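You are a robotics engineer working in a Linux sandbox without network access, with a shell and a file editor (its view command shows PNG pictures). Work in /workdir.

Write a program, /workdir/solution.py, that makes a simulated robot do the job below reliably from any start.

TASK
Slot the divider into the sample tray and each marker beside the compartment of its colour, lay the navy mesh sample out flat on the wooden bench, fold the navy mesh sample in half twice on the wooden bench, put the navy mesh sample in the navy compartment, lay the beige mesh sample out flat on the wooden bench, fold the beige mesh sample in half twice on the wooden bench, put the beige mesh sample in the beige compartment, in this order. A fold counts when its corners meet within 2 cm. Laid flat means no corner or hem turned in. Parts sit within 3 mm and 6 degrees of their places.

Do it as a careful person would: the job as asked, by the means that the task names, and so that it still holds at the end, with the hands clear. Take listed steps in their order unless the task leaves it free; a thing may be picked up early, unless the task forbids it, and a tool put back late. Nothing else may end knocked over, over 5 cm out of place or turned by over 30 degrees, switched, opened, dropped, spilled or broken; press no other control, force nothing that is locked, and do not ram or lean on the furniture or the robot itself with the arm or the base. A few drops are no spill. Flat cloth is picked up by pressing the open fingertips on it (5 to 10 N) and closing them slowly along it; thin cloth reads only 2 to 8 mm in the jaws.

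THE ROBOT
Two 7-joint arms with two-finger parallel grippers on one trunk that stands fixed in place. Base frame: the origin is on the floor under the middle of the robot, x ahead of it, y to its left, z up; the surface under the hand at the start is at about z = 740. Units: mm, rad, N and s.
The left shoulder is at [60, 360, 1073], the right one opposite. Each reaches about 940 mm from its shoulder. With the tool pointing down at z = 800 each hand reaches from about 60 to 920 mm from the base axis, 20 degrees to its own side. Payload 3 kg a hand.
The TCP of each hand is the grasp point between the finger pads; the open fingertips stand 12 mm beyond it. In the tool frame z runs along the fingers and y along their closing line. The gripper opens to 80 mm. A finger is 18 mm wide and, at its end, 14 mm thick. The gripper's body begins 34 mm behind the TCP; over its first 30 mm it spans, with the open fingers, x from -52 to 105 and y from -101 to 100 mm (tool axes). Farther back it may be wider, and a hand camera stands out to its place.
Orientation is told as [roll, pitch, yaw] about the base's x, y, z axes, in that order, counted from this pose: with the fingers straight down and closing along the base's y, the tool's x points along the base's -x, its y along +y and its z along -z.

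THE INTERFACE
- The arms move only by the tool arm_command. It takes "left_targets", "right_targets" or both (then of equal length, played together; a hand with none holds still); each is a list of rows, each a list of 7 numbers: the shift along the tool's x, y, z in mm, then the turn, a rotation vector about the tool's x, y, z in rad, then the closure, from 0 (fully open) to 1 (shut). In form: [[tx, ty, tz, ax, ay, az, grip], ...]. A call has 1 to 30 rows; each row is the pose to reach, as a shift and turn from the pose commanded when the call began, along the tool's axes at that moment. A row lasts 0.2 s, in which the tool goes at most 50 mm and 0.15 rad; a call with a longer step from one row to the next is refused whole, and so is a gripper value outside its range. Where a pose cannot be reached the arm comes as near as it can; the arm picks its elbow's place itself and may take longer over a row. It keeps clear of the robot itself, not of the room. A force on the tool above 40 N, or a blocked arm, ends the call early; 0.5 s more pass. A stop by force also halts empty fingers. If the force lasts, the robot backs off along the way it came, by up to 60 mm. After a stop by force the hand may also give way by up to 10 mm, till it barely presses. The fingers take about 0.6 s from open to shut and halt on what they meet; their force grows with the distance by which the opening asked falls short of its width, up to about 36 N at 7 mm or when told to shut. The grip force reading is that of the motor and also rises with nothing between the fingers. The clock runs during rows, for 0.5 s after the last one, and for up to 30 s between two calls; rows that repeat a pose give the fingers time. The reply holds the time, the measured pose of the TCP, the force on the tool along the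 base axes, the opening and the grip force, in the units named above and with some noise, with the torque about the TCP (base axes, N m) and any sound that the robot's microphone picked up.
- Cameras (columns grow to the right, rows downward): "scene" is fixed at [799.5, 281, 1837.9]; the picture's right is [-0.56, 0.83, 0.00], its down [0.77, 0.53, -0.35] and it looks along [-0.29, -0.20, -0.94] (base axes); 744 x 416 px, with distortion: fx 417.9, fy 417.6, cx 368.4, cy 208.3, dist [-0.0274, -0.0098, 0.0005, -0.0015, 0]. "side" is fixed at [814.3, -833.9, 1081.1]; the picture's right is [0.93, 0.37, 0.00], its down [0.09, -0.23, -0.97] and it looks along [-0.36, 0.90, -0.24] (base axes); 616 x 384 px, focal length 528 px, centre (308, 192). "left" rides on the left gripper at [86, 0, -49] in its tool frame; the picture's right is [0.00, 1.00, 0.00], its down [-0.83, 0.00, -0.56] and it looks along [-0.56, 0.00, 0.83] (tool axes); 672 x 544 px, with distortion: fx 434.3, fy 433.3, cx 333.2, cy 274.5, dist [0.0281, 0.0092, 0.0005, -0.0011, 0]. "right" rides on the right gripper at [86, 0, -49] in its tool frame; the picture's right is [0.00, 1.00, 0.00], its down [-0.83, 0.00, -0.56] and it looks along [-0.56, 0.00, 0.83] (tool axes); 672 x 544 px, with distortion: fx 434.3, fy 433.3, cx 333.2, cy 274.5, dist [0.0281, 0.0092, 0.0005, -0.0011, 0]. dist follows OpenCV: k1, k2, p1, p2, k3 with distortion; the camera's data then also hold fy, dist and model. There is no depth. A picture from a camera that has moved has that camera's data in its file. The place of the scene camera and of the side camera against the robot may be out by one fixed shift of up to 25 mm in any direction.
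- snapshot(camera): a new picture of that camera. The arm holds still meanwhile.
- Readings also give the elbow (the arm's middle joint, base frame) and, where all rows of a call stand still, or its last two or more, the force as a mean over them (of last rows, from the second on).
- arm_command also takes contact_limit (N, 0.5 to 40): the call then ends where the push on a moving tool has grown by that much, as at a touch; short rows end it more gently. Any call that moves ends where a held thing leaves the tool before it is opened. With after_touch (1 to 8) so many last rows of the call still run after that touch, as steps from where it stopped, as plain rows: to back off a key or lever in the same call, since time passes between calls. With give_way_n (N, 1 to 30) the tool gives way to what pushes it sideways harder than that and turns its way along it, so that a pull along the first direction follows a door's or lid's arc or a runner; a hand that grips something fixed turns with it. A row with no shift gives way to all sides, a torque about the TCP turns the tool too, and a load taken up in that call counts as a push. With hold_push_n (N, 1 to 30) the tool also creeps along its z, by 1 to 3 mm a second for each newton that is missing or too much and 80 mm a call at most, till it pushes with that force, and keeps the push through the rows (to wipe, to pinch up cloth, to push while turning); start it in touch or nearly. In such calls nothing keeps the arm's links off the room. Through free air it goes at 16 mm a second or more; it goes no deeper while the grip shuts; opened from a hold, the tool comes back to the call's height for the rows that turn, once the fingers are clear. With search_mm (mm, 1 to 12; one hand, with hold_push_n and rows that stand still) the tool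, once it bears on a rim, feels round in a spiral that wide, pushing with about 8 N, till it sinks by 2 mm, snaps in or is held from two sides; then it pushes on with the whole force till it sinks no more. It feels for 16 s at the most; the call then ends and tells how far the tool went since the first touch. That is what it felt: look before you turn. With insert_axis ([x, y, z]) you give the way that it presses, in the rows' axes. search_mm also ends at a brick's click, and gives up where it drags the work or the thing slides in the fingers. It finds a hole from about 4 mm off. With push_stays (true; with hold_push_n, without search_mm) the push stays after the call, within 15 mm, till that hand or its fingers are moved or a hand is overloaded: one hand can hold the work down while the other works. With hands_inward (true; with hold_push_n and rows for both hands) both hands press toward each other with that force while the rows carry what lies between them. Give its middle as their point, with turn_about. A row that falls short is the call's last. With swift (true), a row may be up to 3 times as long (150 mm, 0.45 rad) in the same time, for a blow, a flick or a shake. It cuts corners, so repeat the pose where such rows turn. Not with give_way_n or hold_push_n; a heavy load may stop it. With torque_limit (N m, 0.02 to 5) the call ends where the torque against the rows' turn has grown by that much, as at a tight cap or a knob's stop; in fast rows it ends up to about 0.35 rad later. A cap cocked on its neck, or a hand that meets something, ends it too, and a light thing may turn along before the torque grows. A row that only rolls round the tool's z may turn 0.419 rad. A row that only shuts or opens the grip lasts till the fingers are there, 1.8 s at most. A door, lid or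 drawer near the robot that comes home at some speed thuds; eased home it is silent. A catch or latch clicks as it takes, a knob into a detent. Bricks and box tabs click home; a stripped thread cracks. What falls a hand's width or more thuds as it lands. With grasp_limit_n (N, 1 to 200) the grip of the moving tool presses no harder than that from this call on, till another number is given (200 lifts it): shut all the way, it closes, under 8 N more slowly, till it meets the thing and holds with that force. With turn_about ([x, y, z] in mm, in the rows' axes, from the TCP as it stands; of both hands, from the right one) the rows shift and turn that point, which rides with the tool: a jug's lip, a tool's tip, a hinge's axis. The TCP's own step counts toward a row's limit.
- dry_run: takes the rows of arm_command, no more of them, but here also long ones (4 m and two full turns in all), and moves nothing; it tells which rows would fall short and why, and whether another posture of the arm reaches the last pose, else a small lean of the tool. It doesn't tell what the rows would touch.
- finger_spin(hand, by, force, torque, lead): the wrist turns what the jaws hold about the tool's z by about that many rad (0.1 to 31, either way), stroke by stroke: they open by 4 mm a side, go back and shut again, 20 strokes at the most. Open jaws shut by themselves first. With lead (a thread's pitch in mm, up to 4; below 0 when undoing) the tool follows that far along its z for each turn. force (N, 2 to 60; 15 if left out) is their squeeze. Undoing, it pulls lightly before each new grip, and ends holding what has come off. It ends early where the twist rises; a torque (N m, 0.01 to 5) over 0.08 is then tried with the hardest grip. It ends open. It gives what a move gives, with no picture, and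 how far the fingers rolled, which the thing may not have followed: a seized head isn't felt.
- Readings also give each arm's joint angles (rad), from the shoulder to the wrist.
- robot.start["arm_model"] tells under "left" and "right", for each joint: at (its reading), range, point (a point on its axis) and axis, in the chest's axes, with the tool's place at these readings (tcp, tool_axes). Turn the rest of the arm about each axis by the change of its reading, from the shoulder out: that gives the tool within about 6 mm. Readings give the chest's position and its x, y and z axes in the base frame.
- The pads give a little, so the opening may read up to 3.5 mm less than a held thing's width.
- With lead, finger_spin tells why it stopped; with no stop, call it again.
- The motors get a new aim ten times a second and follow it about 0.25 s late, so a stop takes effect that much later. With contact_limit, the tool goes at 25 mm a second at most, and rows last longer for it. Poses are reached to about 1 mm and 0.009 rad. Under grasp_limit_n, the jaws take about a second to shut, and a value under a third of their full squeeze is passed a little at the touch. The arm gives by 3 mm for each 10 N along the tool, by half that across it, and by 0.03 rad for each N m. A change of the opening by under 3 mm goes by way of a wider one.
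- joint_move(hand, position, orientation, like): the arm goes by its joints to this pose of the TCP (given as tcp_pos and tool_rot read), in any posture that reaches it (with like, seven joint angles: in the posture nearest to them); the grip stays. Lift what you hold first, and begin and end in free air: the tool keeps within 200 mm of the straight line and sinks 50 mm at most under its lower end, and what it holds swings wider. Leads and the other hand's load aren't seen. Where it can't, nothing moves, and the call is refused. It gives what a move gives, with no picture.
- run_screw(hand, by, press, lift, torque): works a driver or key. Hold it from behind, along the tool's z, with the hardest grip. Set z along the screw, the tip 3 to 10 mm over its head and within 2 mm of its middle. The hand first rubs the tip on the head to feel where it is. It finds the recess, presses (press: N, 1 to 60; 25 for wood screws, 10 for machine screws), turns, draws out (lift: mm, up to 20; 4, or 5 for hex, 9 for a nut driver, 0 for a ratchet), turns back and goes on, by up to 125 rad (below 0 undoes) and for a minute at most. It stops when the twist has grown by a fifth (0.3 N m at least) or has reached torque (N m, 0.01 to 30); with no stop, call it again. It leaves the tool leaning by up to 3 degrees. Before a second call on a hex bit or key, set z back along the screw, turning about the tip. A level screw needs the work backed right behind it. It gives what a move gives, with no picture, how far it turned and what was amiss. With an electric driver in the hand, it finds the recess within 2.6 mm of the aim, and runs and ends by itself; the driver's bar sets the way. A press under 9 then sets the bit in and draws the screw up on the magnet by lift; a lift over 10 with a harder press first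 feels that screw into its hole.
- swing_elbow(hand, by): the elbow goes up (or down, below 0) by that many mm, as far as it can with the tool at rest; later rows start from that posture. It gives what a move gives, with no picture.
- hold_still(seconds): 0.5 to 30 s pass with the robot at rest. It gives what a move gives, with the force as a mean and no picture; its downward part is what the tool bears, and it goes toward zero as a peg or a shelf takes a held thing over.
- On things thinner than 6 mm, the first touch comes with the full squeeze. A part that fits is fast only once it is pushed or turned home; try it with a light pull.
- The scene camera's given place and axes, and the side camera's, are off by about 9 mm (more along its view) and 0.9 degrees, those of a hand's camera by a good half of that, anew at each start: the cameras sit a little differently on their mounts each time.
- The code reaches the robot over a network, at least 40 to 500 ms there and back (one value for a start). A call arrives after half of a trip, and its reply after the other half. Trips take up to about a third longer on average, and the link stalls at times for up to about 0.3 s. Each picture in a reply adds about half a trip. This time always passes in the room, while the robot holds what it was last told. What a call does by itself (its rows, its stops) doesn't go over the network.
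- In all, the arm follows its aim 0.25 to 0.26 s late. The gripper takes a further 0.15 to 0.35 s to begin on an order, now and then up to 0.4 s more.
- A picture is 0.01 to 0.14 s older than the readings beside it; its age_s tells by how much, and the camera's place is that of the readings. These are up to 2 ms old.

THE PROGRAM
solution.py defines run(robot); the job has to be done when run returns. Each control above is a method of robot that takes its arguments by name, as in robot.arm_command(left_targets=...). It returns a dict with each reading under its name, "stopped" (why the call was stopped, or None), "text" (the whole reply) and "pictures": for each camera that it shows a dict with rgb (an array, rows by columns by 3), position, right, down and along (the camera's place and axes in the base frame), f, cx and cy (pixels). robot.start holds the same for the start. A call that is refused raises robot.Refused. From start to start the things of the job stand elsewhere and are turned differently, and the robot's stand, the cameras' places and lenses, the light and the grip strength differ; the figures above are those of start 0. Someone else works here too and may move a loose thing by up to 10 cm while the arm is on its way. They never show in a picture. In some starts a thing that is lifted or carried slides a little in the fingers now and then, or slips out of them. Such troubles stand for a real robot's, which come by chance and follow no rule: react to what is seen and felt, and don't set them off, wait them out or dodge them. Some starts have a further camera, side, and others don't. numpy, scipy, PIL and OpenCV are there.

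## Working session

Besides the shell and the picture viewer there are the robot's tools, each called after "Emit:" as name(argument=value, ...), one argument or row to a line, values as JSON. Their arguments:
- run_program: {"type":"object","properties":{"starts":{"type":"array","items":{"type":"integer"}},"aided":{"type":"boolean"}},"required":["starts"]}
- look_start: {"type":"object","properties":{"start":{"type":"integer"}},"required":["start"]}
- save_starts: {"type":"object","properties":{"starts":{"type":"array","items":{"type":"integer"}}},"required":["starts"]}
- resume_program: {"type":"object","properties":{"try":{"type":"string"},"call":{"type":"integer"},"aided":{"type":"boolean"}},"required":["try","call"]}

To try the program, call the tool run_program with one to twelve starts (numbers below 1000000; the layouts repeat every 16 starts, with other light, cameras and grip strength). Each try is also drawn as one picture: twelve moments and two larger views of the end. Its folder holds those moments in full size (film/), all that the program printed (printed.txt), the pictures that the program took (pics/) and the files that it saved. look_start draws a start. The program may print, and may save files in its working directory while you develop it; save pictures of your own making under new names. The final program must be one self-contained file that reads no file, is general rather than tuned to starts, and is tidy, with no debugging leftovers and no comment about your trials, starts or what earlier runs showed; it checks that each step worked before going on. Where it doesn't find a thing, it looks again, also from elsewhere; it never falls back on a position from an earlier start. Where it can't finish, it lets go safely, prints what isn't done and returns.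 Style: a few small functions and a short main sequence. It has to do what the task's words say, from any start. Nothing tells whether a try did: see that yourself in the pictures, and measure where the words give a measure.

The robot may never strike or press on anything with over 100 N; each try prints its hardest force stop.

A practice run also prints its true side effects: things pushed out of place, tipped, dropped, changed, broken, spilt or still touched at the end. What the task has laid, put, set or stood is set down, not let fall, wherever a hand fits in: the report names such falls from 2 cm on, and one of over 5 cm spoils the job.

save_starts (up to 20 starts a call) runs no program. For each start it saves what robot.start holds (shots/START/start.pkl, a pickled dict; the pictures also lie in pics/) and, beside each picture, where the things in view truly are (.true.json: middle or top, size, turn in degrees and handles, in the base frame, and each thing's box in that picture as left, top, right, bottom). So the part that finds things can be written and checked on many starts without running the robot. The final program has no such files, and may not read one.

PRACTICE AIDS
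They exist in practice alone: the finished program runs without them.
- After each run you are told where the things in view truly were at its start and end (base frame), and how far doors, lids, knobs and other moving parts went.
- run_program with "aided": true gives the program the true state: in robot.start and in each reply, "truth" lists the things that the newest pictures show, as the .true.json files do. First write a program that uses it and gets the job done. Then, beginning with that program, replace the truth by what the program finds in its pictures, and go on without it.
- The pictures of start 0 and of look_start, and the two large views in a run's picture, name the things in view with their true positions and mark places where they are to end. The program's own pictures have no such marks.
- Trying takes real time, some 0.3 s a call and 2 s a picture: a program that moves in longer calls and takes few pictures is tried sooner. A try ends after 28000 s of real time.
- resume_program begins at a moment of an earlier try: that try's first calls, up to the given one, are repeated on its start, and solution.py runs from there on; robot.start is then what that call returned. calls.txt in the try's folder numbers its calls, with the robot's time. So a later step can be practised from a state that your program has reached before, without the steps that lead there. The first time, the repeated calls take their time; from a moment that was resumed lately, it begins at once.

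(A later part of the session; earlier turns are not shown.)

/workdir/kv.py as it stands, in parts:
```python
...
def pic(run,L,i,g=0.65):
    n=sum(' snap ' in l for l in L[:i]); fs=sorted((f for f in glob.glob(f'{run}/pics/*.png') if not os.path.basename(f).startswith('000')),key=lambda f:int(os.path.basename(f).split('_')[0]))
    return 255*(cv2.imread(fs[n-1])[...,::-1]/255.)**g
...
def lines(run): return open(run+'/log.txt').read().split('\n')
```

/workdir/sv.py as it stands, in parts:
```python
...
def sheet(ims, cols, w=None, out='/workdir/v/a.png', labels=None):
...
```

```bash
cd /workdir; for s in 43 105 9 12 3 46 118 114 210; do echo -n "$s: "; grep -E "^(felt|left to go|pressed|seated|rigid|see |TROUBLE)" runs/036_start$s/log.txt | sed -E 's/\.0\b//g; s/, /,/g; s/felt ([a-z]).* \[[-0-9,]+\] ([-0-9.]+) (\[[^]]*\]).*/F\1 \2 \3/; s/left to go [a-z]+ //; s/pressed [a-z]+/p/; s/seated divider ([0-9.]+).*/s\1/' | tr '\n' '|'; echo; done; for s in 208 213 221; do echo == $s; grep -v "^  #" runs/036_start$s/log.txt | sed -n '/DROPPED/,$p' | grep -vE "^(navy|beige|found navy|found beige|tray_near|free|divider . \[\]|divider .. \[\])" | sed 's/\.0\b//g; s/, /,/g' | cut -c1-90 | head -32 | tr '\n' '|'; echo; done
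```

```text
43: Fd -5.916 [-3.17,-3.04,11]|{} [-2.87,-2.94,-1.6]|p 0.4|p 0.1|s0.927|Fn -3.482 [-1.31,3.11,5.9]|{} [-1.31,3.31,0.4]|p 0.3|Fb -4.282 [-2.1,1.28,2.7]|{} [-1.8,0.98,-0.5]|p 0.2|rigid done 599.27|see s01 navy 55622 True [438,297] 274 258 128.7 [120,60] |see s02 beige 61050 True [748,325] 342 244 135 [120,56,120] |
105: Fd -4.916 [-1.17,-2.69,14.1]|{} [-0.97,-2.39,1.8]|p 0|p 0.3|s0.851|Fn -2.282 [-2.27,3.36,7.5]|{} [-1.97,3.36,0.7]|p 0.1|Fb -2.082 [-2.29,3.02,7.3]|{} [-1.89,3.02,1.4]|p 0.3|rigid done 608.462|see s01 navy 55572 True [440,299] 275 258 128.7 [120,60] |see s02 beige 61250 True [731,318] 341 247 117.2 [120,52,120] |
9: Fd -5.266 [-2.38,-2.53,14.4]|{} [-2.08,-2.53,0.9]|p 0.3|p 0.2|s0.863|Fn -2.182 [-2.92,2.15,6]|{} [-2.72,2.05,0.2]|p 0.1|Fb -5.626 [-1.93,2.17,2.3]|{} [-1.83,2.07,-3.2]|p 0.2|rigid done 728.158|
12: Fd -8.583 [-1.99,-3.17,15.5]|{} [-1.39,-3.07,8]|Fd -0.783 [1.87,-2.62,17.4]|{} [1.97,-2.12,9.6]|{'search_mm': 3} [0.37,-0.82,-1.1]|p 0.4|p 0.2|s0.902|Fn -3.326 [-2.66,3.16,3]|{} [-2.86,3.26,-0.9]|p 0.2|Fb -5.082 [2.35,-1.89,4.3]|{} [2.45,-1.89,-2.6]|p 0.3|rigid done 647.959|
3: Fd -5.366 [-2.9,3.3,13.8]|{} [-2.8,3.4,2.7]|p 0.1|p 0.2|s0.843|Fn -2.182 [-2.03,3.13,5.5]|{} [-2.23,3.23,0.3]|p 0.3|Fb -2.482 [-2.17,1.75,5.9]|{} [-1.97,1.55,-0.6]|p 0.2|rigid done 618.651|
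46: Fd -4.716 [-1.1,-2.57,15]|{} [-1.2,-2.87,3.4]|p 0.3|p 0.2|s0.956|Fn -4.082 [-1.73,3.82,4.5]|{} [-1.23,3.52,-0.6]|p 0.1|Fb -2.682 [-2.19,2.88,4.5]|{} [-1.89,2.68,-0.1]|p 0.3|rigid done 667.921|
118: Fd -3.066 [-1.94,-3.72,16.8]|{} [-2.04,-3.52,4.6]|Fd -5.266 [2.42,-2.21,15.8]|{} [2.52,-1.91,2.6]|{'search_mm': 3} [0.52,-0.11,0.7]|p 0.5|p 0.3|s0.876|Fn -1.482 [-2.2,2.06,7]|{} [-2.1,1.86,0.8]|p 0.3|Fb -2.582 [-3.26,3.56,2.9]|
114: Fd -5.566 [-2.31,-2.64,13.3]|{} [-2.21,-2.84,-2.3]|p 0.4|p 0.3|s0.929|Fn -2.482 [-2.91,1.64,6.6]|{} [-2.71,1.74,0.5]|p 0.5|
210: Fd -5.066 [-2.64,2.6,12.2]|{} [-2.34,2.3,-1.4]|p 0.3|p 0.1|s0.919|rigid done 489.538|
== 208
DROPPED 0.77|divider 5 [0.85]|found divider [783.54,-267.61,771.08] [-0,-0.95,0.33]|rearrange divider [65,-10,0] [0,1,0] -0.262 [-0,-0.71,0.71]|last look 0.184 [0.17,-0.7,-0.46]|divider 5 [-0.2]|divider 16 [-0.24]|divider 5 [0.67]|found divider [632.86,-126.75,747.44] [-0,1,0]|rearrange divider [65,10,0] [0,-1,0] 0 [0,0.71,-0.71]|last look 0.49 [-1.61,2.43,1.51]|divider 5 [0.72]|found divider [484.34,70.4,742.81] [0,1,0]|rearrange divider [-65,14,0] [0,-1,0] 0 [0,0.71,-0.71]|last look 0.622 [0.1,-0.26,-0.41]|divider 5 [0.81]|found divider [532.53,-49.03,756.28] [-0,0,1]|plan divider [45,0,9] [0,0,-1] 0|last look 0.604 [-0.33,0.13,-0.44]|felt divider [1,1] -4.266 [-3.11,3.09,15.1] [2,-2.3,0.3]|left to go divider {} [-3.11,2.99,4.2]|felt divider [1,-1] -8.066 [2.1,2.9,16.8] [-1.8,0.7,0.2]|left to go divider {} [1.9,4,8.9]|left to go divider {'search_mm': 3} [-0.8,7.5,-0.7]|pressed divider 0.2|pressed divider 0.3|
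== 213
DROPPED 0.573|divider 5 [0.67,-0.17,-0.24]|found divider [471.95,-210.35,762.08] [0,0,1]|plan divider [45,0,9] [0,0,-1] 0.349|last look 0.372 [0.99,1,-1.05]|divider 5 [0.61]|found divider [465.68,-205.42,753.86] [0,-0,1]|plan divider [45,0,13] [0,0,-1] 0.175|last look 0.416 [0.73,-1.06,2.04]|divider 5 [-0.21]|divider 16 [-0.24]|
== 221
DROPPED 0.446|divider 5 [-0.15]|divider 16 [-0.24]|divider 5 [0.68]|found divider [570.24,-259.65,764.4] [-0.07,0.31,0.95]|plan divider [-60,0,9] [0,0,-1] -0.087|last look 0.404 [-0.46,1.16,0.16]|divider 5 [-0.21]|divider 27 [0.81]|found divider [788.08,-371.37,767.08] [0.01,-0.97,0.24]|rearrange divider [65,-10,0] [0,1,0] -0.087 [-0,-0.71,0.71]|last look 0.14 [-2.02,-2.25,-0.94]|divider 5 [0.61]|divider 5 [-0.22]|divider 5 [0.71,-0.42]|found divider [576.42,-262.52,766.39] [0,0.26,0.97]|plan divider [45,0,13] [0,0,-1] 0.087|last look 0.6 [-0.15,0.6,-2.27]|divider 5 [0.77]|found divider [817.51,-373.6,741.14] [0,-1,-0]|TROUBLE the divider is out of the hand's reach|
```

```bash
cd /workdir; for s in 118 114; do echo == $s; grep -v "^  #" runs/036_start$s/log.txt | grep -vE "^(tray_near|free|felt|left to|pressed)" | sed 's/\.0\b//g; s/, /,/g' | cut -c1-70 | head -60 | tr '\n' '|'; echo; done; cat > t6.py <<'E'
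exec(open('kv.py').read())
ims=[]
for s in (208,213,221):
    run=f'runs/036_start{s}'; L=lines(run); i=[k for k,l in enumerate(L) if l.startswith('DROPPED')][0]
    sn=[k+1 for k,l in enumerate(L) if ' snap ' in l and k>i][:3]
    ims+=[pic(run,L,k,1)[:430] for k in sn]
sheet(ims,3,440)
E
python3 t6.py
```

```text
== 118
tray_in 0.6 0.87|tray [553.98,-549.7,740] 0.168 [0.88,0.84,0.83,0.84]|left lens [-0.8,-0.12,-1.07,1.43,0.38,1.38] 0.78|divider 5 [0.94,0.71]|navy 5 [1,1]|beige 5 [0.95]|found navy [625.48,-290.11,761] [0,0,1]|found beige [718.82,-127.48,770.17] [0,-0,1]|found divider [764.72,-199.45,766.89] [-0,-0,1]|plan divider [-45,0,9] [0,0,-1] 0|last look 0.642 [-0.48,-0.98,1.88]|seated divider 0.876 [[-0.76,1.58],[-0.76,0.11]]|navy 5 [0.99]|beige 5 [0.76]|found beige [720.7,-127.09,769.82] [-0,-0,1]|found navy [625.4,-289.96,761.12] [-0,-0,1]|plan navy [0,0,12] [0,0,-1] 0|last look 0.738 [1.31,0.9,0.22]|beige 5 [0.77,0.76]|found beige [720.37,-127.89,770.78] [0,-0,1]|plan beige [0,0,12] [0,0,-1] 0|last look 0.603 [-2.91,1.07,-0.36]|beige 5 [0.75]|found beige [666.44,-428.23,764.1] [0.53,-0.85,0.01]|rearrange beige [0,-11,0] [0,1,0] 0 [0,-1,-0]|last look 0.729 [0.18,-0.56,-0.73]|beige 5 [0.78]|found beige [648.58,-442.68,752.75] [0,-1,-0]|rearrange beige [-13,-7,-0] [0,1,0] 0 [0,-1,-0]|last look 0.715 [0.28,-0.24,-0.32]|beige 5 [0.76]|found beige [511.17,-269.09,746.53] [-0,1,0]|rearrange beige [0,11,13] [0,-0.93,-0.37] 0 [0,0.16,0.99]|last look 0.829 [1.66,1.02,0.46]|beige 5 []|beige 27 []|beige 16 []|beige 5 [0.87]|found beige [526.9,-260.52,747.39] [-0,1,0]|rearrange beige [0,11,13] [0,-0.93,-0.37] 0 [0,0.16,0.99]|last look 0.804 [1.88,0.76,-0.37]|beige 5 [0.72]|found beige [434.7,-189.7,761.44] [0,-0,1]|plan beige [0,0,12] [0,0,-1] 0|last look 0.566 [1.05,-0.5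,-1.87]|
== 114
tray_in 0.45 0.78|tray [554.52,-349.25,740] 0.829 [0.77,0.8,0.84,0.8]|left lens [0.03,0.79,-0.62,-4.83,5.2,1.05] 0.8|divider 5 [0.97,0.78]|navy 5 [1.08,1.07]|beige 5 []|found navy [649.2,-62.33,761.36] [0,0,1]|found divider [772.18,4.62,765.61] [-0,-0,1]|plan divider [-45,0,9] [0,0,-1] 0|last look 0.612 [-0.83,-0.65,-1.4]|seated divider 0.929 [[-0.16,0.62],[-0.16,-0.15]]|navy 5 [1.05,1.03]|beige 5 []|found navy [648.4,-61.76,761.3] [0,0,1]|plan navy [0,0,12] [0,0,-1] 0|last look 0.788 [-0.98,0.6,-1.23]|beige 5 []|beige 27 []|beige 16 []|beige 5 []|beige 27 [0.78]|found beige [685.56,-219.23,775.65] [0.01,0.81,0.58]|rearrange beige [0,7,13] [0,-0.84,-0.54] 0 [0,0,1]|last look 0.129 [2.86,0.25,1.16]|beige 5 []|beige 27 []|beige 16 []|beige 5 []|beige 27 []|beige 16 []|beige 5 []|beige 27 []|beige 16 []|beige 5 []|beige 27 []|beige 16 []|beige 5 []|beige 27 []|beige 16 []|beige 5 []|beige 27 []|beige 16 []|beige 5 []|beige 27 []|beige 16 []|beige 5 []|beige 27 []|beige 16 []|beige 5 []|beige 27 []|beige 16 []|beige 5 []|beige 27 [0.73]|found beige [583.81,76.07,752.62] [-0.31,0.95,-0.07]|rearrange beige [0,7,13] [0,-0.93,-0.37] 0.349 [0,0.16,0.99]|last look 0.153 [-2.09,-0.8,-1.2]|beige 5 []|beige 27 []|beige 16 []|beige 5 [0.77]|
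```

View /workdir/v/a.png

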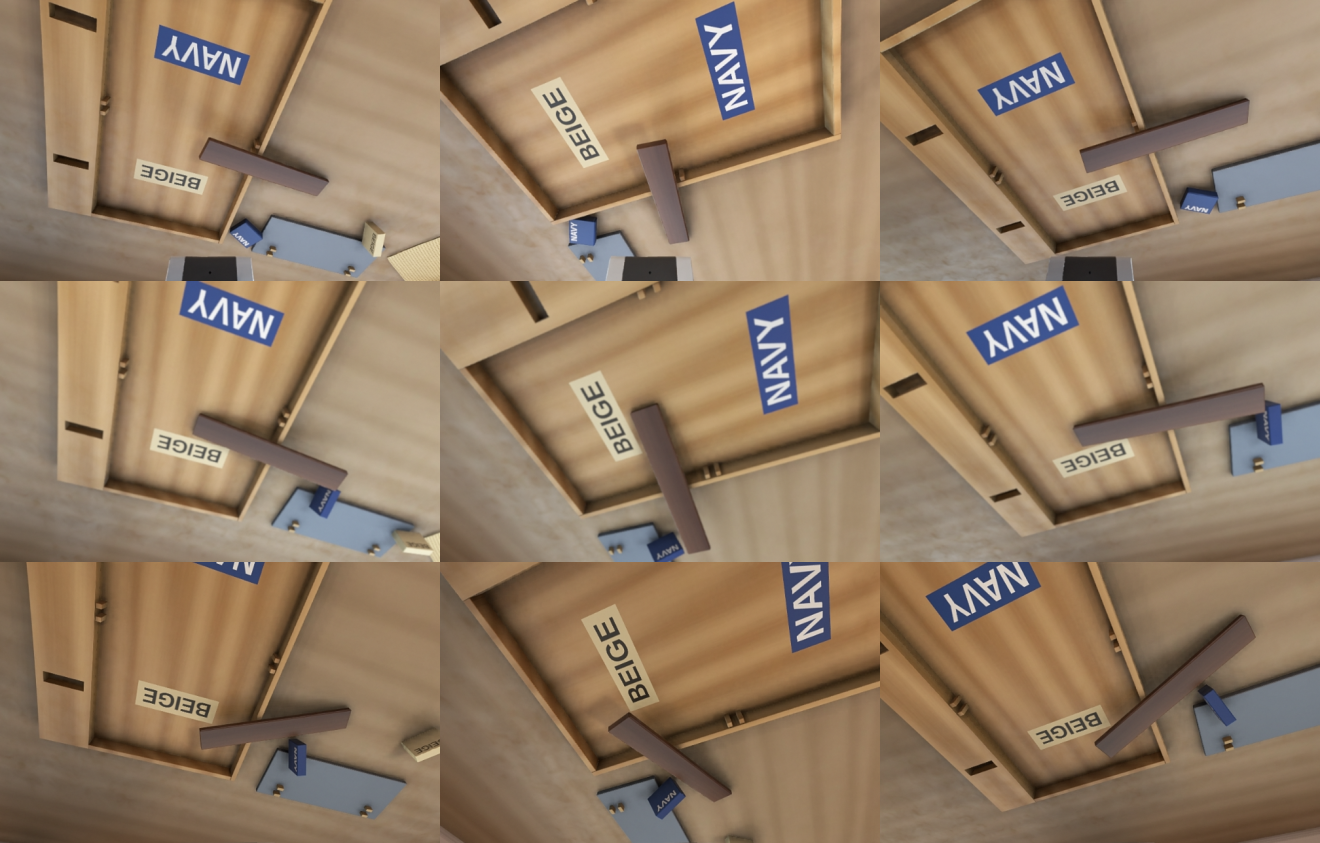

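```bash
cd /workdir && wc -l lib/*.py && ls exp
```

```text
   85 lib/00_head.py
  159 lib/10_arms.py
   96 lib/20_view.py
  105 lib/30_rigid.py
   34 lib/35_tray.py
  120 lib/36_parts.py
   79 lib/40_grasp.py
  304 lib/50_cell.py
  182 lib/60_cloth.py
  441 lib/70_fold.py
   61 lib/dev.py
 1666 total
c1.py
c2.py
e1.py
e2.py
e3.py
e4.py
e5.py
e6.py
e7.py
e8.py
f1.py
i1.py
i2.py
lay.py
old70.txt
p1.py
p2.py
r1.py
s1.py
```

```bash
cd /workdir && cat lib/00_head.py lib/dev.py lib/10_arms.py lib/20_view.py
```

```text
"""Fits out the sample tray, then lays out, folds and stows the two mesh samples.

Units are mm, rad and N, all in the robot's base frame.
"""
from functools import cached_property
from typing import NamedTuple

import cv2
import numpy as np
from scipy import ndimage
from scipy.optimize import least_squares
from scipy.spatial.transform import Rotation

HANDS = ("left", "right")
SIDE = {"left": 1, "right": -1}
OTHER = {"left": "right", "right": "left"}
UP = np.array([0.0, 0.0, 1.0])
BENCH = 740.0
TIP = 12.0                              # the fingertips stand this far beyond the TCP
LENS = np.array([86.0, 0.0, -49.0])     # a hand's camera in its tool frame
LENS_PITCH = 0.594                      # the camera looks this far ahead of the fingers


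class Trouble(Exception):
    """A step cannot be done."""


# ---------------------------------------------------------------- geometry

def vec(*values):
    return np.array(values, float)


def at(point, z):
    return vec(point[0], point[1], z)


def heading(angle):
    return vec(np.cos(angle), np.sin(angle), 0)


def bearing(direction):
    return np.arctan2(direction[1], direction[0])


def span(a, b=(0, 0)):
    """Distance in the plane of the bench."""
    return np.hypot(a[0] - b[0], a[1] - b[1])


def wrap(angle, period=2 * np.pi, middle=0.0):
    return (angle - middle + period / 2) % period - period / 2 + middle


def spin(rotation_vector):
    return cv2.Rodrigues(np.array(rotation_vector, float))[0]


def turn_of(matrix):
    return Rotation.from_matrix(matrix).as_rotvec()


def yawed(angles):
    return Rotation.from_rotvec(np.multiply.outer(angles, UP)).as_matrix()


def lattice(*ranges):
    return np.stack(np.meshgrid(*ranges, indexing="ij"), -1).reshape(-1, len(ranges))


def grid(centre, reach, step):
    steps = np.arange(-reach, reach + step / 2, step)
    return centre + lattice(steps, steps, [0])


def combine(centres, axes):
    """Every centre with every set of axes."""
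    return np.repeat(centres, len(axes), 0), np.tile(axes, (len(centres), 1, 1))


def tool(yaw=0.0, pitch=0.0, roll=0.0):
    """Axes of a hand; with no pitch and roll its fingers point straight down."""
    return Rotation.from_euler("xyz", [roll, pitch, yaw]).as_matrix() * [-1, 1, -1]


import os, time, pickle
def log(*a):
    with open('log.txt','a') as f: print(*[np.round(x,2).tolist() if isinstance(x,np.ndarray) else round(float(x),3) if isinstance(x,(float,np.floating)) else x for x in a], file=f)
def startno(): return int(os.getcwd().split('start')[-1].split('_')[0])
def runno(): return int(os.path.basename(os.getcwd()).split('_')[0])
TRUTH = {}; LIMIT = 900
class Spy:
    def __init__(s, robot):
        s.r = robot; s.start = robot.start; s.Refused = robot.Refused; s.n = 0; s.note(robot.start); s.t0 = time.time()
    def note(s, rep):
        for t in (rep.get('truth') or []):
            if isinstance(t, dict): TRUTH[t['name']] = t
    def __getattr__(s, name):
        def call(**kw):
            if time.time()-s.t0 > LIMIT: raise SystemExit('dev time limit')
            t = time.time(); rep = getattr(s.r, name)(**kw); s.note(rep); s.n += 1
            if name == 'snapshot':
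                log('  #%d snap %s' % (s.n, kw['camera']))
                if rep.get('truth'): pickle.dump(dict(TRUTH), open('truth_%03d.pkl' % s.n, 'wb'))
            elif 'time' in rep:
                hs = [h for h in HANDS if h+'_targets' in kw or kw.get('hand') == h]
                log('  #%d %s %.0fs t=%.0f' % (s.n, name[:5], time.time()-t, rep['time']), (rep['stopped'] or '')[:160], *['%s %s f%s w%s' % (h[0], rep[h+'_tcp_pos'], rep[h+'_contact_force'], rep[h+'_grip_width']) for h in hs], *([l for l in rep['text'].split('\n') if 'first touch' in l or 'sound' in l or 'hear' in l]))
            return rep
        return call

NM={'divider':'tray divider','navy':'navy marker','beige':'beige marker'}
def truth(n, pose):
    t = TRUTH.get(NM[n])
    return ('err', pose[0]-t['centre'], t['tilt']) if t else ()
def keep(name, v):
    pickle.dump(dict(rgb=v.rgb.astype(np.uint8), place=v.place, frame=v.frame, inner=v.inner, lens=v.lens.copy()), open(name+'.pkl','wb'))

NSHOW=[0]
def show(m, colour):
    t=m.tone; im=np.clip((280*np.exp(t)-12)/(1+np.exp(t)),0,255); im=np.clip((im-im[m.seen].mean())*1.3+140,0,255).astype(np.uint8); im[~m.seen]//=3
    Q=lambda p:(int(round(p[1]-m.origin[1])),int(round(p[0]-m.origin[0])))
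    if m.area:
        for p in m.outline[::3]: im[Q(p)[::-1]]=(255,0,0)
    for c in m.corners:
        for l in c.legs: cv2.line(im,Q(c.point),Q(c.point+l*c.clear),(0,255,0),1)
        cv2.putText(im,str(int(c.clear)),Q(c.point+c.legs.sum(0)*25),0,0.6,(255,255,0),2)
    NSHOW[0]+=1; [keep('s%02d_%d'%(NSHOW[0],k),v) for k,v in enumerate(m.views)]; cv2.imwrite('s%02d.jpg'%NSHOW[0], im[...,::-1])
    if m.area and len(im)>300: b=m.box(); log('see s%02d'%NSHOW[0], colour, int(m.area), m.whole, b[0][:2].round(), round(b[3]), round(b[4]), round(np.degrees(bearing(b[1])),1), [int(c.clear) for c in m.corners], 'FLAT'*bool(m.is_flat()))
def inspect(f, colour, tag, box, z):
    a=f.arms; middle,along,across,length,width=box; hand='left' if middle[1]>-30 else 'right'; a.park(OTHER[hand])
    for k,v in enumerate(a.scan(hand, middle, 330 if length>300 else 250, 0.1)): keep(f'{colour}_{tag}_{k}', v)
    c=middle+along*length/2-across*width/2
    v=a.look(hand, at(c,z)+[10,-10,0], 190, 0.8, -0.8)
    if v: keep(f'{colour}_{tag}_corner', v)
NOB=[0]
def oblique(f, colour, c):
    hand='left' if c[1]>f.side-60 else 'right'
    v=f.arms.look(hand, at(c,752)+[10,-10,0], 190, 0.8, -0.8); NOB[0]+=1
    if v: keep('ob%02d'%NOB[0], v); log('oblique', NOB[0])
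def guarded(fn):
    def run(robot):
        import traceback
        try: fn(Spy(robot))
        except Trouble as e: log('TROUBLE', e)
        except Exception: log('CRASH', traceback.format_exc()); print('CRASH')
    return run
# ---------------------------------------------------------------- arms

class Arms:
    """Moves the hands to poses in the base frame and keeps the newest readings."""

    def __init__(self, robot):
        self.robot = robot
        self.now = robot.start
        self.chest = np.array(robot.start["chest position"])
        self.model = robot.start["arm_model"]
        self.gap = {hand: min(80.0, robot.start[hand + "_grip_width"]) for hand in HANDS}
        self.lens = {hand: np.zeros(6) for hand in HANDS}
        self.parking = {hand: vec(400, 690 * SIDE[hand], BENCH + 380) for hand in HANDS}

    def pos(self, hand):
        return np.array(self.now[hand + "_tcp_pos"])

    def axes(self, hand):
        roll, pitch, yaw = self.now[hand + "_tool_rot"]
        return tool(yaw, pitch, roll)

    def width(self, hand):
        return self.now[hand + "_grip_width"]

    def weight(self, hand):
        self.now = self.robot.hold_still(seconds=1.0)
        return -self.now.get(hand + "_mean force", self.now[hand + "_contact_force"])[2]

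    def shoulder(self, hand):
        return self.chest + self.model[hand]["point"][1]

    def forward(self, hand, joints, links=7):
        """The pose of the hand at these joint angles; with fewer links, the place of the joint after them."""
        model = self.model[hand]
        pos, axes = np.array([*model["point"], model["tcp"]][links]), np.array(model["tool_axes"]).T
        for i in reversed(range(links)):
            turn = spin(np.multiply(model["axis"][i], joints[i] - model["at"][i]))
            pos, axes = turn @ (pos - model["point"][i]) + model["point"][i], turn @ axes
        return pos + self.chest, axes

    def posture(self, hand, pos, axes):
        """Elbow-up joint angles for a pose, well inside their ranges and with the elbow clear of the trunk, or None."""
        low, high = np.array(self.model[hand]["range"]).T + [[0.12], [-0.12]]
        low[3] = 0.6
        swing = -SIDE[hand] * bearing(pos - self.shoulder(hand))
        roll = wrap(SIDE[hand] * (bearing(axes[:, 1]) - np.pi / 2) + swing, middle=(low[6] + high[6]) / 2)
        joints = easy = np.clip([swing, 0.3, 0, 1.9, 0, 1.0, roll], low + 0.01, high - 0.01)

        def misfit(joints, stiffness):
            p, a = self.forward(hand, joints)
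            return np.r_[p - pos, 200 * cv2.Rodrigues(a @ axes.T)[0].ravel(), (joints - easy) * [1, .1, 1.5, .1, 1, .1, .1] * stiffness]

        for stiffness in (30, 1):
            fit = least_squares(misfit, joints, bounds=(low, high), max_nfev=20, ftol=1e-3, args=[stiffness])
            joints = fit.x
        return joints if np.linalg.norm(fit.fun[:6]) < 2 and span(self.forward(hand, joints, 3)[0]) > 185 else None

    def reaches(self, hand, pos, axes):
        return self.posture(hand, pos, axes) is not None

    def glide(self, ways, step=35, rows=1, **options):
        """Takes each hand through its list of (position, axes, gap); what is None or left out stays."""
        poses = {hand: [(self.pos(hand), self.axes(hand), self.gap[hand])] for hand in ways}
        for leg in zip(*ways.values()):
            starts = [poses[hand][-1] for hand in ways]
            ends = [[old if new is None else new for old, new in zip(start, (*goal, None, None))]
                    for start, goal in zip(starts, leg)]
            turns = [turn_of(a[1].T @ b[1]) for a, b in zip(starts, ends)]
            count = int(np.ceil(max(rows, *[np.linalg.norm(turn) / 0.14 for turn in turns],
                                    *[np.linalg.norm(b[0] - a[0]) / step for a, b in zip(starts, ends)])))
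            for hand, a, b, turn in zip(ways, starts, ends, turns):
                poses[hand] += [(a[0] + (b[0] - a[0]) * u, a[1] @ spin(turn * u), a[2] + (b[2] - a[2]) * u)
                                for u in np.arange(1, count + 1) / count]
        for first in range(0, len(poses[hand]) - 1, 30):
            targets = {}
            for hand, path in poses.items():
                origin, frame, _ = path[first]
                targets[hand + "_targets"] = [
                    [*(frame.T @ (p - origin)).tolist(), *turn_of(frame.T @ a).tolist(), float(np.clip(1 - gap / 80, 0, 1))]
                    for p, a, gap in path[first + 1:first + 31]]
                self.gap[hand] = path[first:first + 31][-1][2]
            self.now = self.robot.arm_command(**targets, **options)
            if self.now["stopped"]:
                return False
        return True

    def move(self, hand, pos=None, axes=None, gap=None, **options):
        return self.glide({hand: [(pos, axes, gap)]}, **options)

    def shift(self, hand, by, **options):
        return self.move(hand, self.pos(hand) + by, **options)

    def settle(self, hand, pos, axes):
        """Moves to a pose, and again while it is off by over a millimetre."""
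        for _ in range(3):
            if not self.move(hand, pos, axes, step=20, rows=3) or np.linalg.norm(pos - self.pos(hand)) < 1:
                break

    def touch(self, hand, pos, axes=None, limit=4):
        """Moves gently toward a pose; tells whether it met something on the way."""
        return not self.move(hand, pos, axes, step=5, contact_limit=limit)

    def carry(self, hand, pos, axes):
        """Goes straight to a pose; the hand turns the way round that its wrist allows."""
        start, joints = self.pos(hand), np.array(self.now[hand + "_joint angles"])
        change = self.posture(hand, pos, axes)
        if change is None:
            return False
        way = [(start + (pos - start) * u, self.forward(hand, joints + (change - joints) * u)[1]) for u in (1 / 3, 2 / 3)]
        return self.glide({hand: way + [(pos, axes)]}, step=30) and np.linalg.norm(pos - self.pos(hand)) < 15

    def travel(self, hand, pos, axes):
        """Goes through free air to a pose, and arrives with the elbow up."""
        joints = self.posture(hand, pos, axes)
        if joints is None:
            return False
        if self.pos(hand)[2] < BENCH + 170:
            self.move(hand, at(self.pos(hand), BENCH + 180))
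        above = at(pos, max(pos[2], BENCH + 180))
        angles = Rotation.from_matrix(axes * [-1, 1, -1]).as_euler("xyz")
        try:
            self.now = self.robot.joint_move(hand=hand, position=above.tolist(), orientation=angles.tolist(),
                                             like=joints.tolist())
        except self.robot.Refused as why:
            log('refused', why)
            return False
        if above[2] > pos[2]:
            self.move(hand, pos, axes)
        return np.linalg.norm(pos - self.pos(hand)) < 15

    def park(self, hand):
        if np.linalg.norm(self.pos(hand) - self.parking[hand]) > 30:
            self.travel(hand, self.parking[hand], tool(0.3 * SIDE[hand]))

    def photo(self, hand):
        return View(self.robot.snapshot(camera=hand)["pictures"][hand], self.lens[hand])

    def look(self, hand, spot, distance, tilt=0.2, yaw=0.0):
        """A picture of a spot; the view slants more and more till the arm can take it."""
        for slant in np.arange(tilt, 1.0, 0.1):
            axes = tool(yaw, LENS_PITCH - slant - 0.13)
            camera = spot + distance * (UP * np.cos(slant) - heading(yaw) * np.sin(slant))
            if self.travel(hand, camera - axes @ LENS, axes):
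                self.now = self.robot.hold_still(seconds=0.5)
                return self.photo(hand)
        return None

    def scan(self, hand, spot, distance, tilt=0.12, yaw=0.0):
        """Three pictures of a spot from places close together, for heights; none if the arm can't take them."""
        views = [self.look(hand, spot, distance, tilt, yaw)]
        if not views[0]:
            return []
        start = self.pos(hand)
        for step in ([-0.06, -0.03, 0], [-0.05, 0.17, 0]):
            self.glide({hand: [(start + yawed(yaw) @ step * distance,), (None,)]}, rows=2)
            views.append(self.photo(hand))
        return views


# ---------------------------------------------------------------- pictures

def blur(image, sigma):
    return cv2.GaussianBlur(image, (0, 0), sigma)


def sample(image, pixels):
    """The image's values at any array of pixel positions."""
    flat = pixels.reshape(-1, 2).astype(np.float32)
    padded = np.resize(flat, (len(flat) // 1024 + 1, 1024, 2))
    values = cv2.remap(image, padded, None, cv2.INTER_LINEAR, borderMode=cv2.BORDER_REPLICATE)
    return values.reshape(-1, *image.shape[2:])[:len(flat)].reshape(pixels.shape[:-1] + image.shape[2:])


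class View:
    """A hand's picture with its camera; lens is the camera's turn and shift on its mount."""

    def __init__(self, picture, lens):
        self.lens = lens
        self.place = np.array(picture["position"], float)
        self.frame = np.array([picture["right"], picture["down"], picture["along"]], float).T
        self.inner = np.array([[picture["f"], 0, picture["cx"]],
                               [0, picture.get("fy", picture["f"]), picture["cy"]], [0, 0, 1]])
        rgb = np.asarray(picture["rgb"], np.float32)
        source, _ = cv2.initUndistortRectifyMap(self.inner, np.array(picture.get("dist", [0] * 5), float), None,
                                                self.inner, rgb.shape[1::-1], cv2.CV_32FC2)
        self.rgb = np.clip(cv2.remap(rgb, source, None, cv2.INTER_CUBIC, borderMode=cv2.BORDER_REPLICATE), 0, 255)

    def camera(self):
        """The camera's place, and the matrix that turns a line of sight into a pixel."""
        return self.place + self.frame @ self.lens[3:], self.inner @ (self.frame @ spin(self.lens[:3])).T

    def pixels(self, points):
        place, matrix = self.camera()
        image = (points - place) @ matrix.T
        return image[..., :2] / np.maximum(image[..., 2:], 1)

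    def on_plane(self, pixels, z):
        place, matrix = self.camera()
        rays = np.insert(np.reshape(pixels, (-1, 2)), 2, 1, axis=1) @ np.linalg.inv(matrix).T
        return place + rays * ((z - place[2]) / np.minimum(rays[:, 2:], -1e-3))

    def shows(self, pixels):
        """Which pixels lie in the picture and above the fingers."""
        u, v = pixels[..., 0], pixels[..., 1]
        return (u > 3) & (u < self.rgb.shape[1] - 4) & (v > 3) & (v < self.inner[1, 2] + 0.29 * self.inner[1, 1])

    @cached_property
    def tone(self):
        """Log colours, so that shade and a colour cast only add."""
        return np.log(blur(self.rgb, 0.7) + 12)

    @cached_property
    def grain(self):
        """The direction of edges at a fine and a coarse scale, as vectors of the doubled angle."""
        gx, gy = (cv2.Sobel(self.tone, -1, *order, scale=1 / 8) for order in ((1, 0), (0, 1)))
        xx, xy, yy = (gx * gx).sum(2), (gx * gy).sum(2), (gy * gy).sum(2)
        field = np.dstack([xx - yy, 2 * xy]) / (xx + yy + 0.012 ** 2 + 4 * np.median(xx + yy))[..., None]
        return blur(field, 0.8), blur(field, 3)

    @cached_property
    def detail(self):
        """The fine pattern alone, brought to one contrast wherever there is any."""
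        grey = self.tone.mean(2)
        grey = grey - blur(grey, 3)
        power = blur(grey ** 2, 6)
        return grey / np.sqrt(power + 3 * np.percentile(power[:400], 10) + 1e-6)

    @cached_property
    def blue(self):
        """How much bluer than the bench each pixel is."""
        blueness = self.tone[..., 2] - self.tone[..., 0]
        return blueness - np.percentile(blueness[:400], 30)

    @cached_property
    def light(self):
        """How much brighter than the bench each pixel is."""
        return self.tone[..., 1] - np.percentile(self.tone[:400, :, 1], 60)

    @cached_property
    def brown(self):
        """From 0 to 1: how surely each pixel is dark brown, and not shade."""
        return np.clip(-2 * (self.light + self.blue) - 1, 0, 1)

    def room_at(self, spots):
        """How far each of these spots of the bench is from the nearest thing on it, or from what is out of sight."""
        slope = np.hypot(*(np.linalg.norm(cv2.Sobel(self.tone, -1, *order, scale=1 / 8), axis=2) for order in ((1, 0), (0, 1))))
        taken = (blur(slope, 1) > 0.035 + 2 * np.median(slope)) | (self.blue > 0.5)
        corner = spots.min(0) - [200, 200, 0]
        ground = lattice(*(np.arange(corner[k], spots[:, k].max() + 200, 2) for k in (0, 1)), [BENCH])
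        pixels = self.pixels(ground)
        free = self.shows(pixels) & (sample(taken.astype(np.float32), pixels) < 0.5)
        room = 2 * ndimage.distance_transform_edt(free.reshape(len(np.unique(ground[:, 0])), -1))
        return room[tuple(((spots - corner)[:, :2] / 2).astype(int).T)]
```

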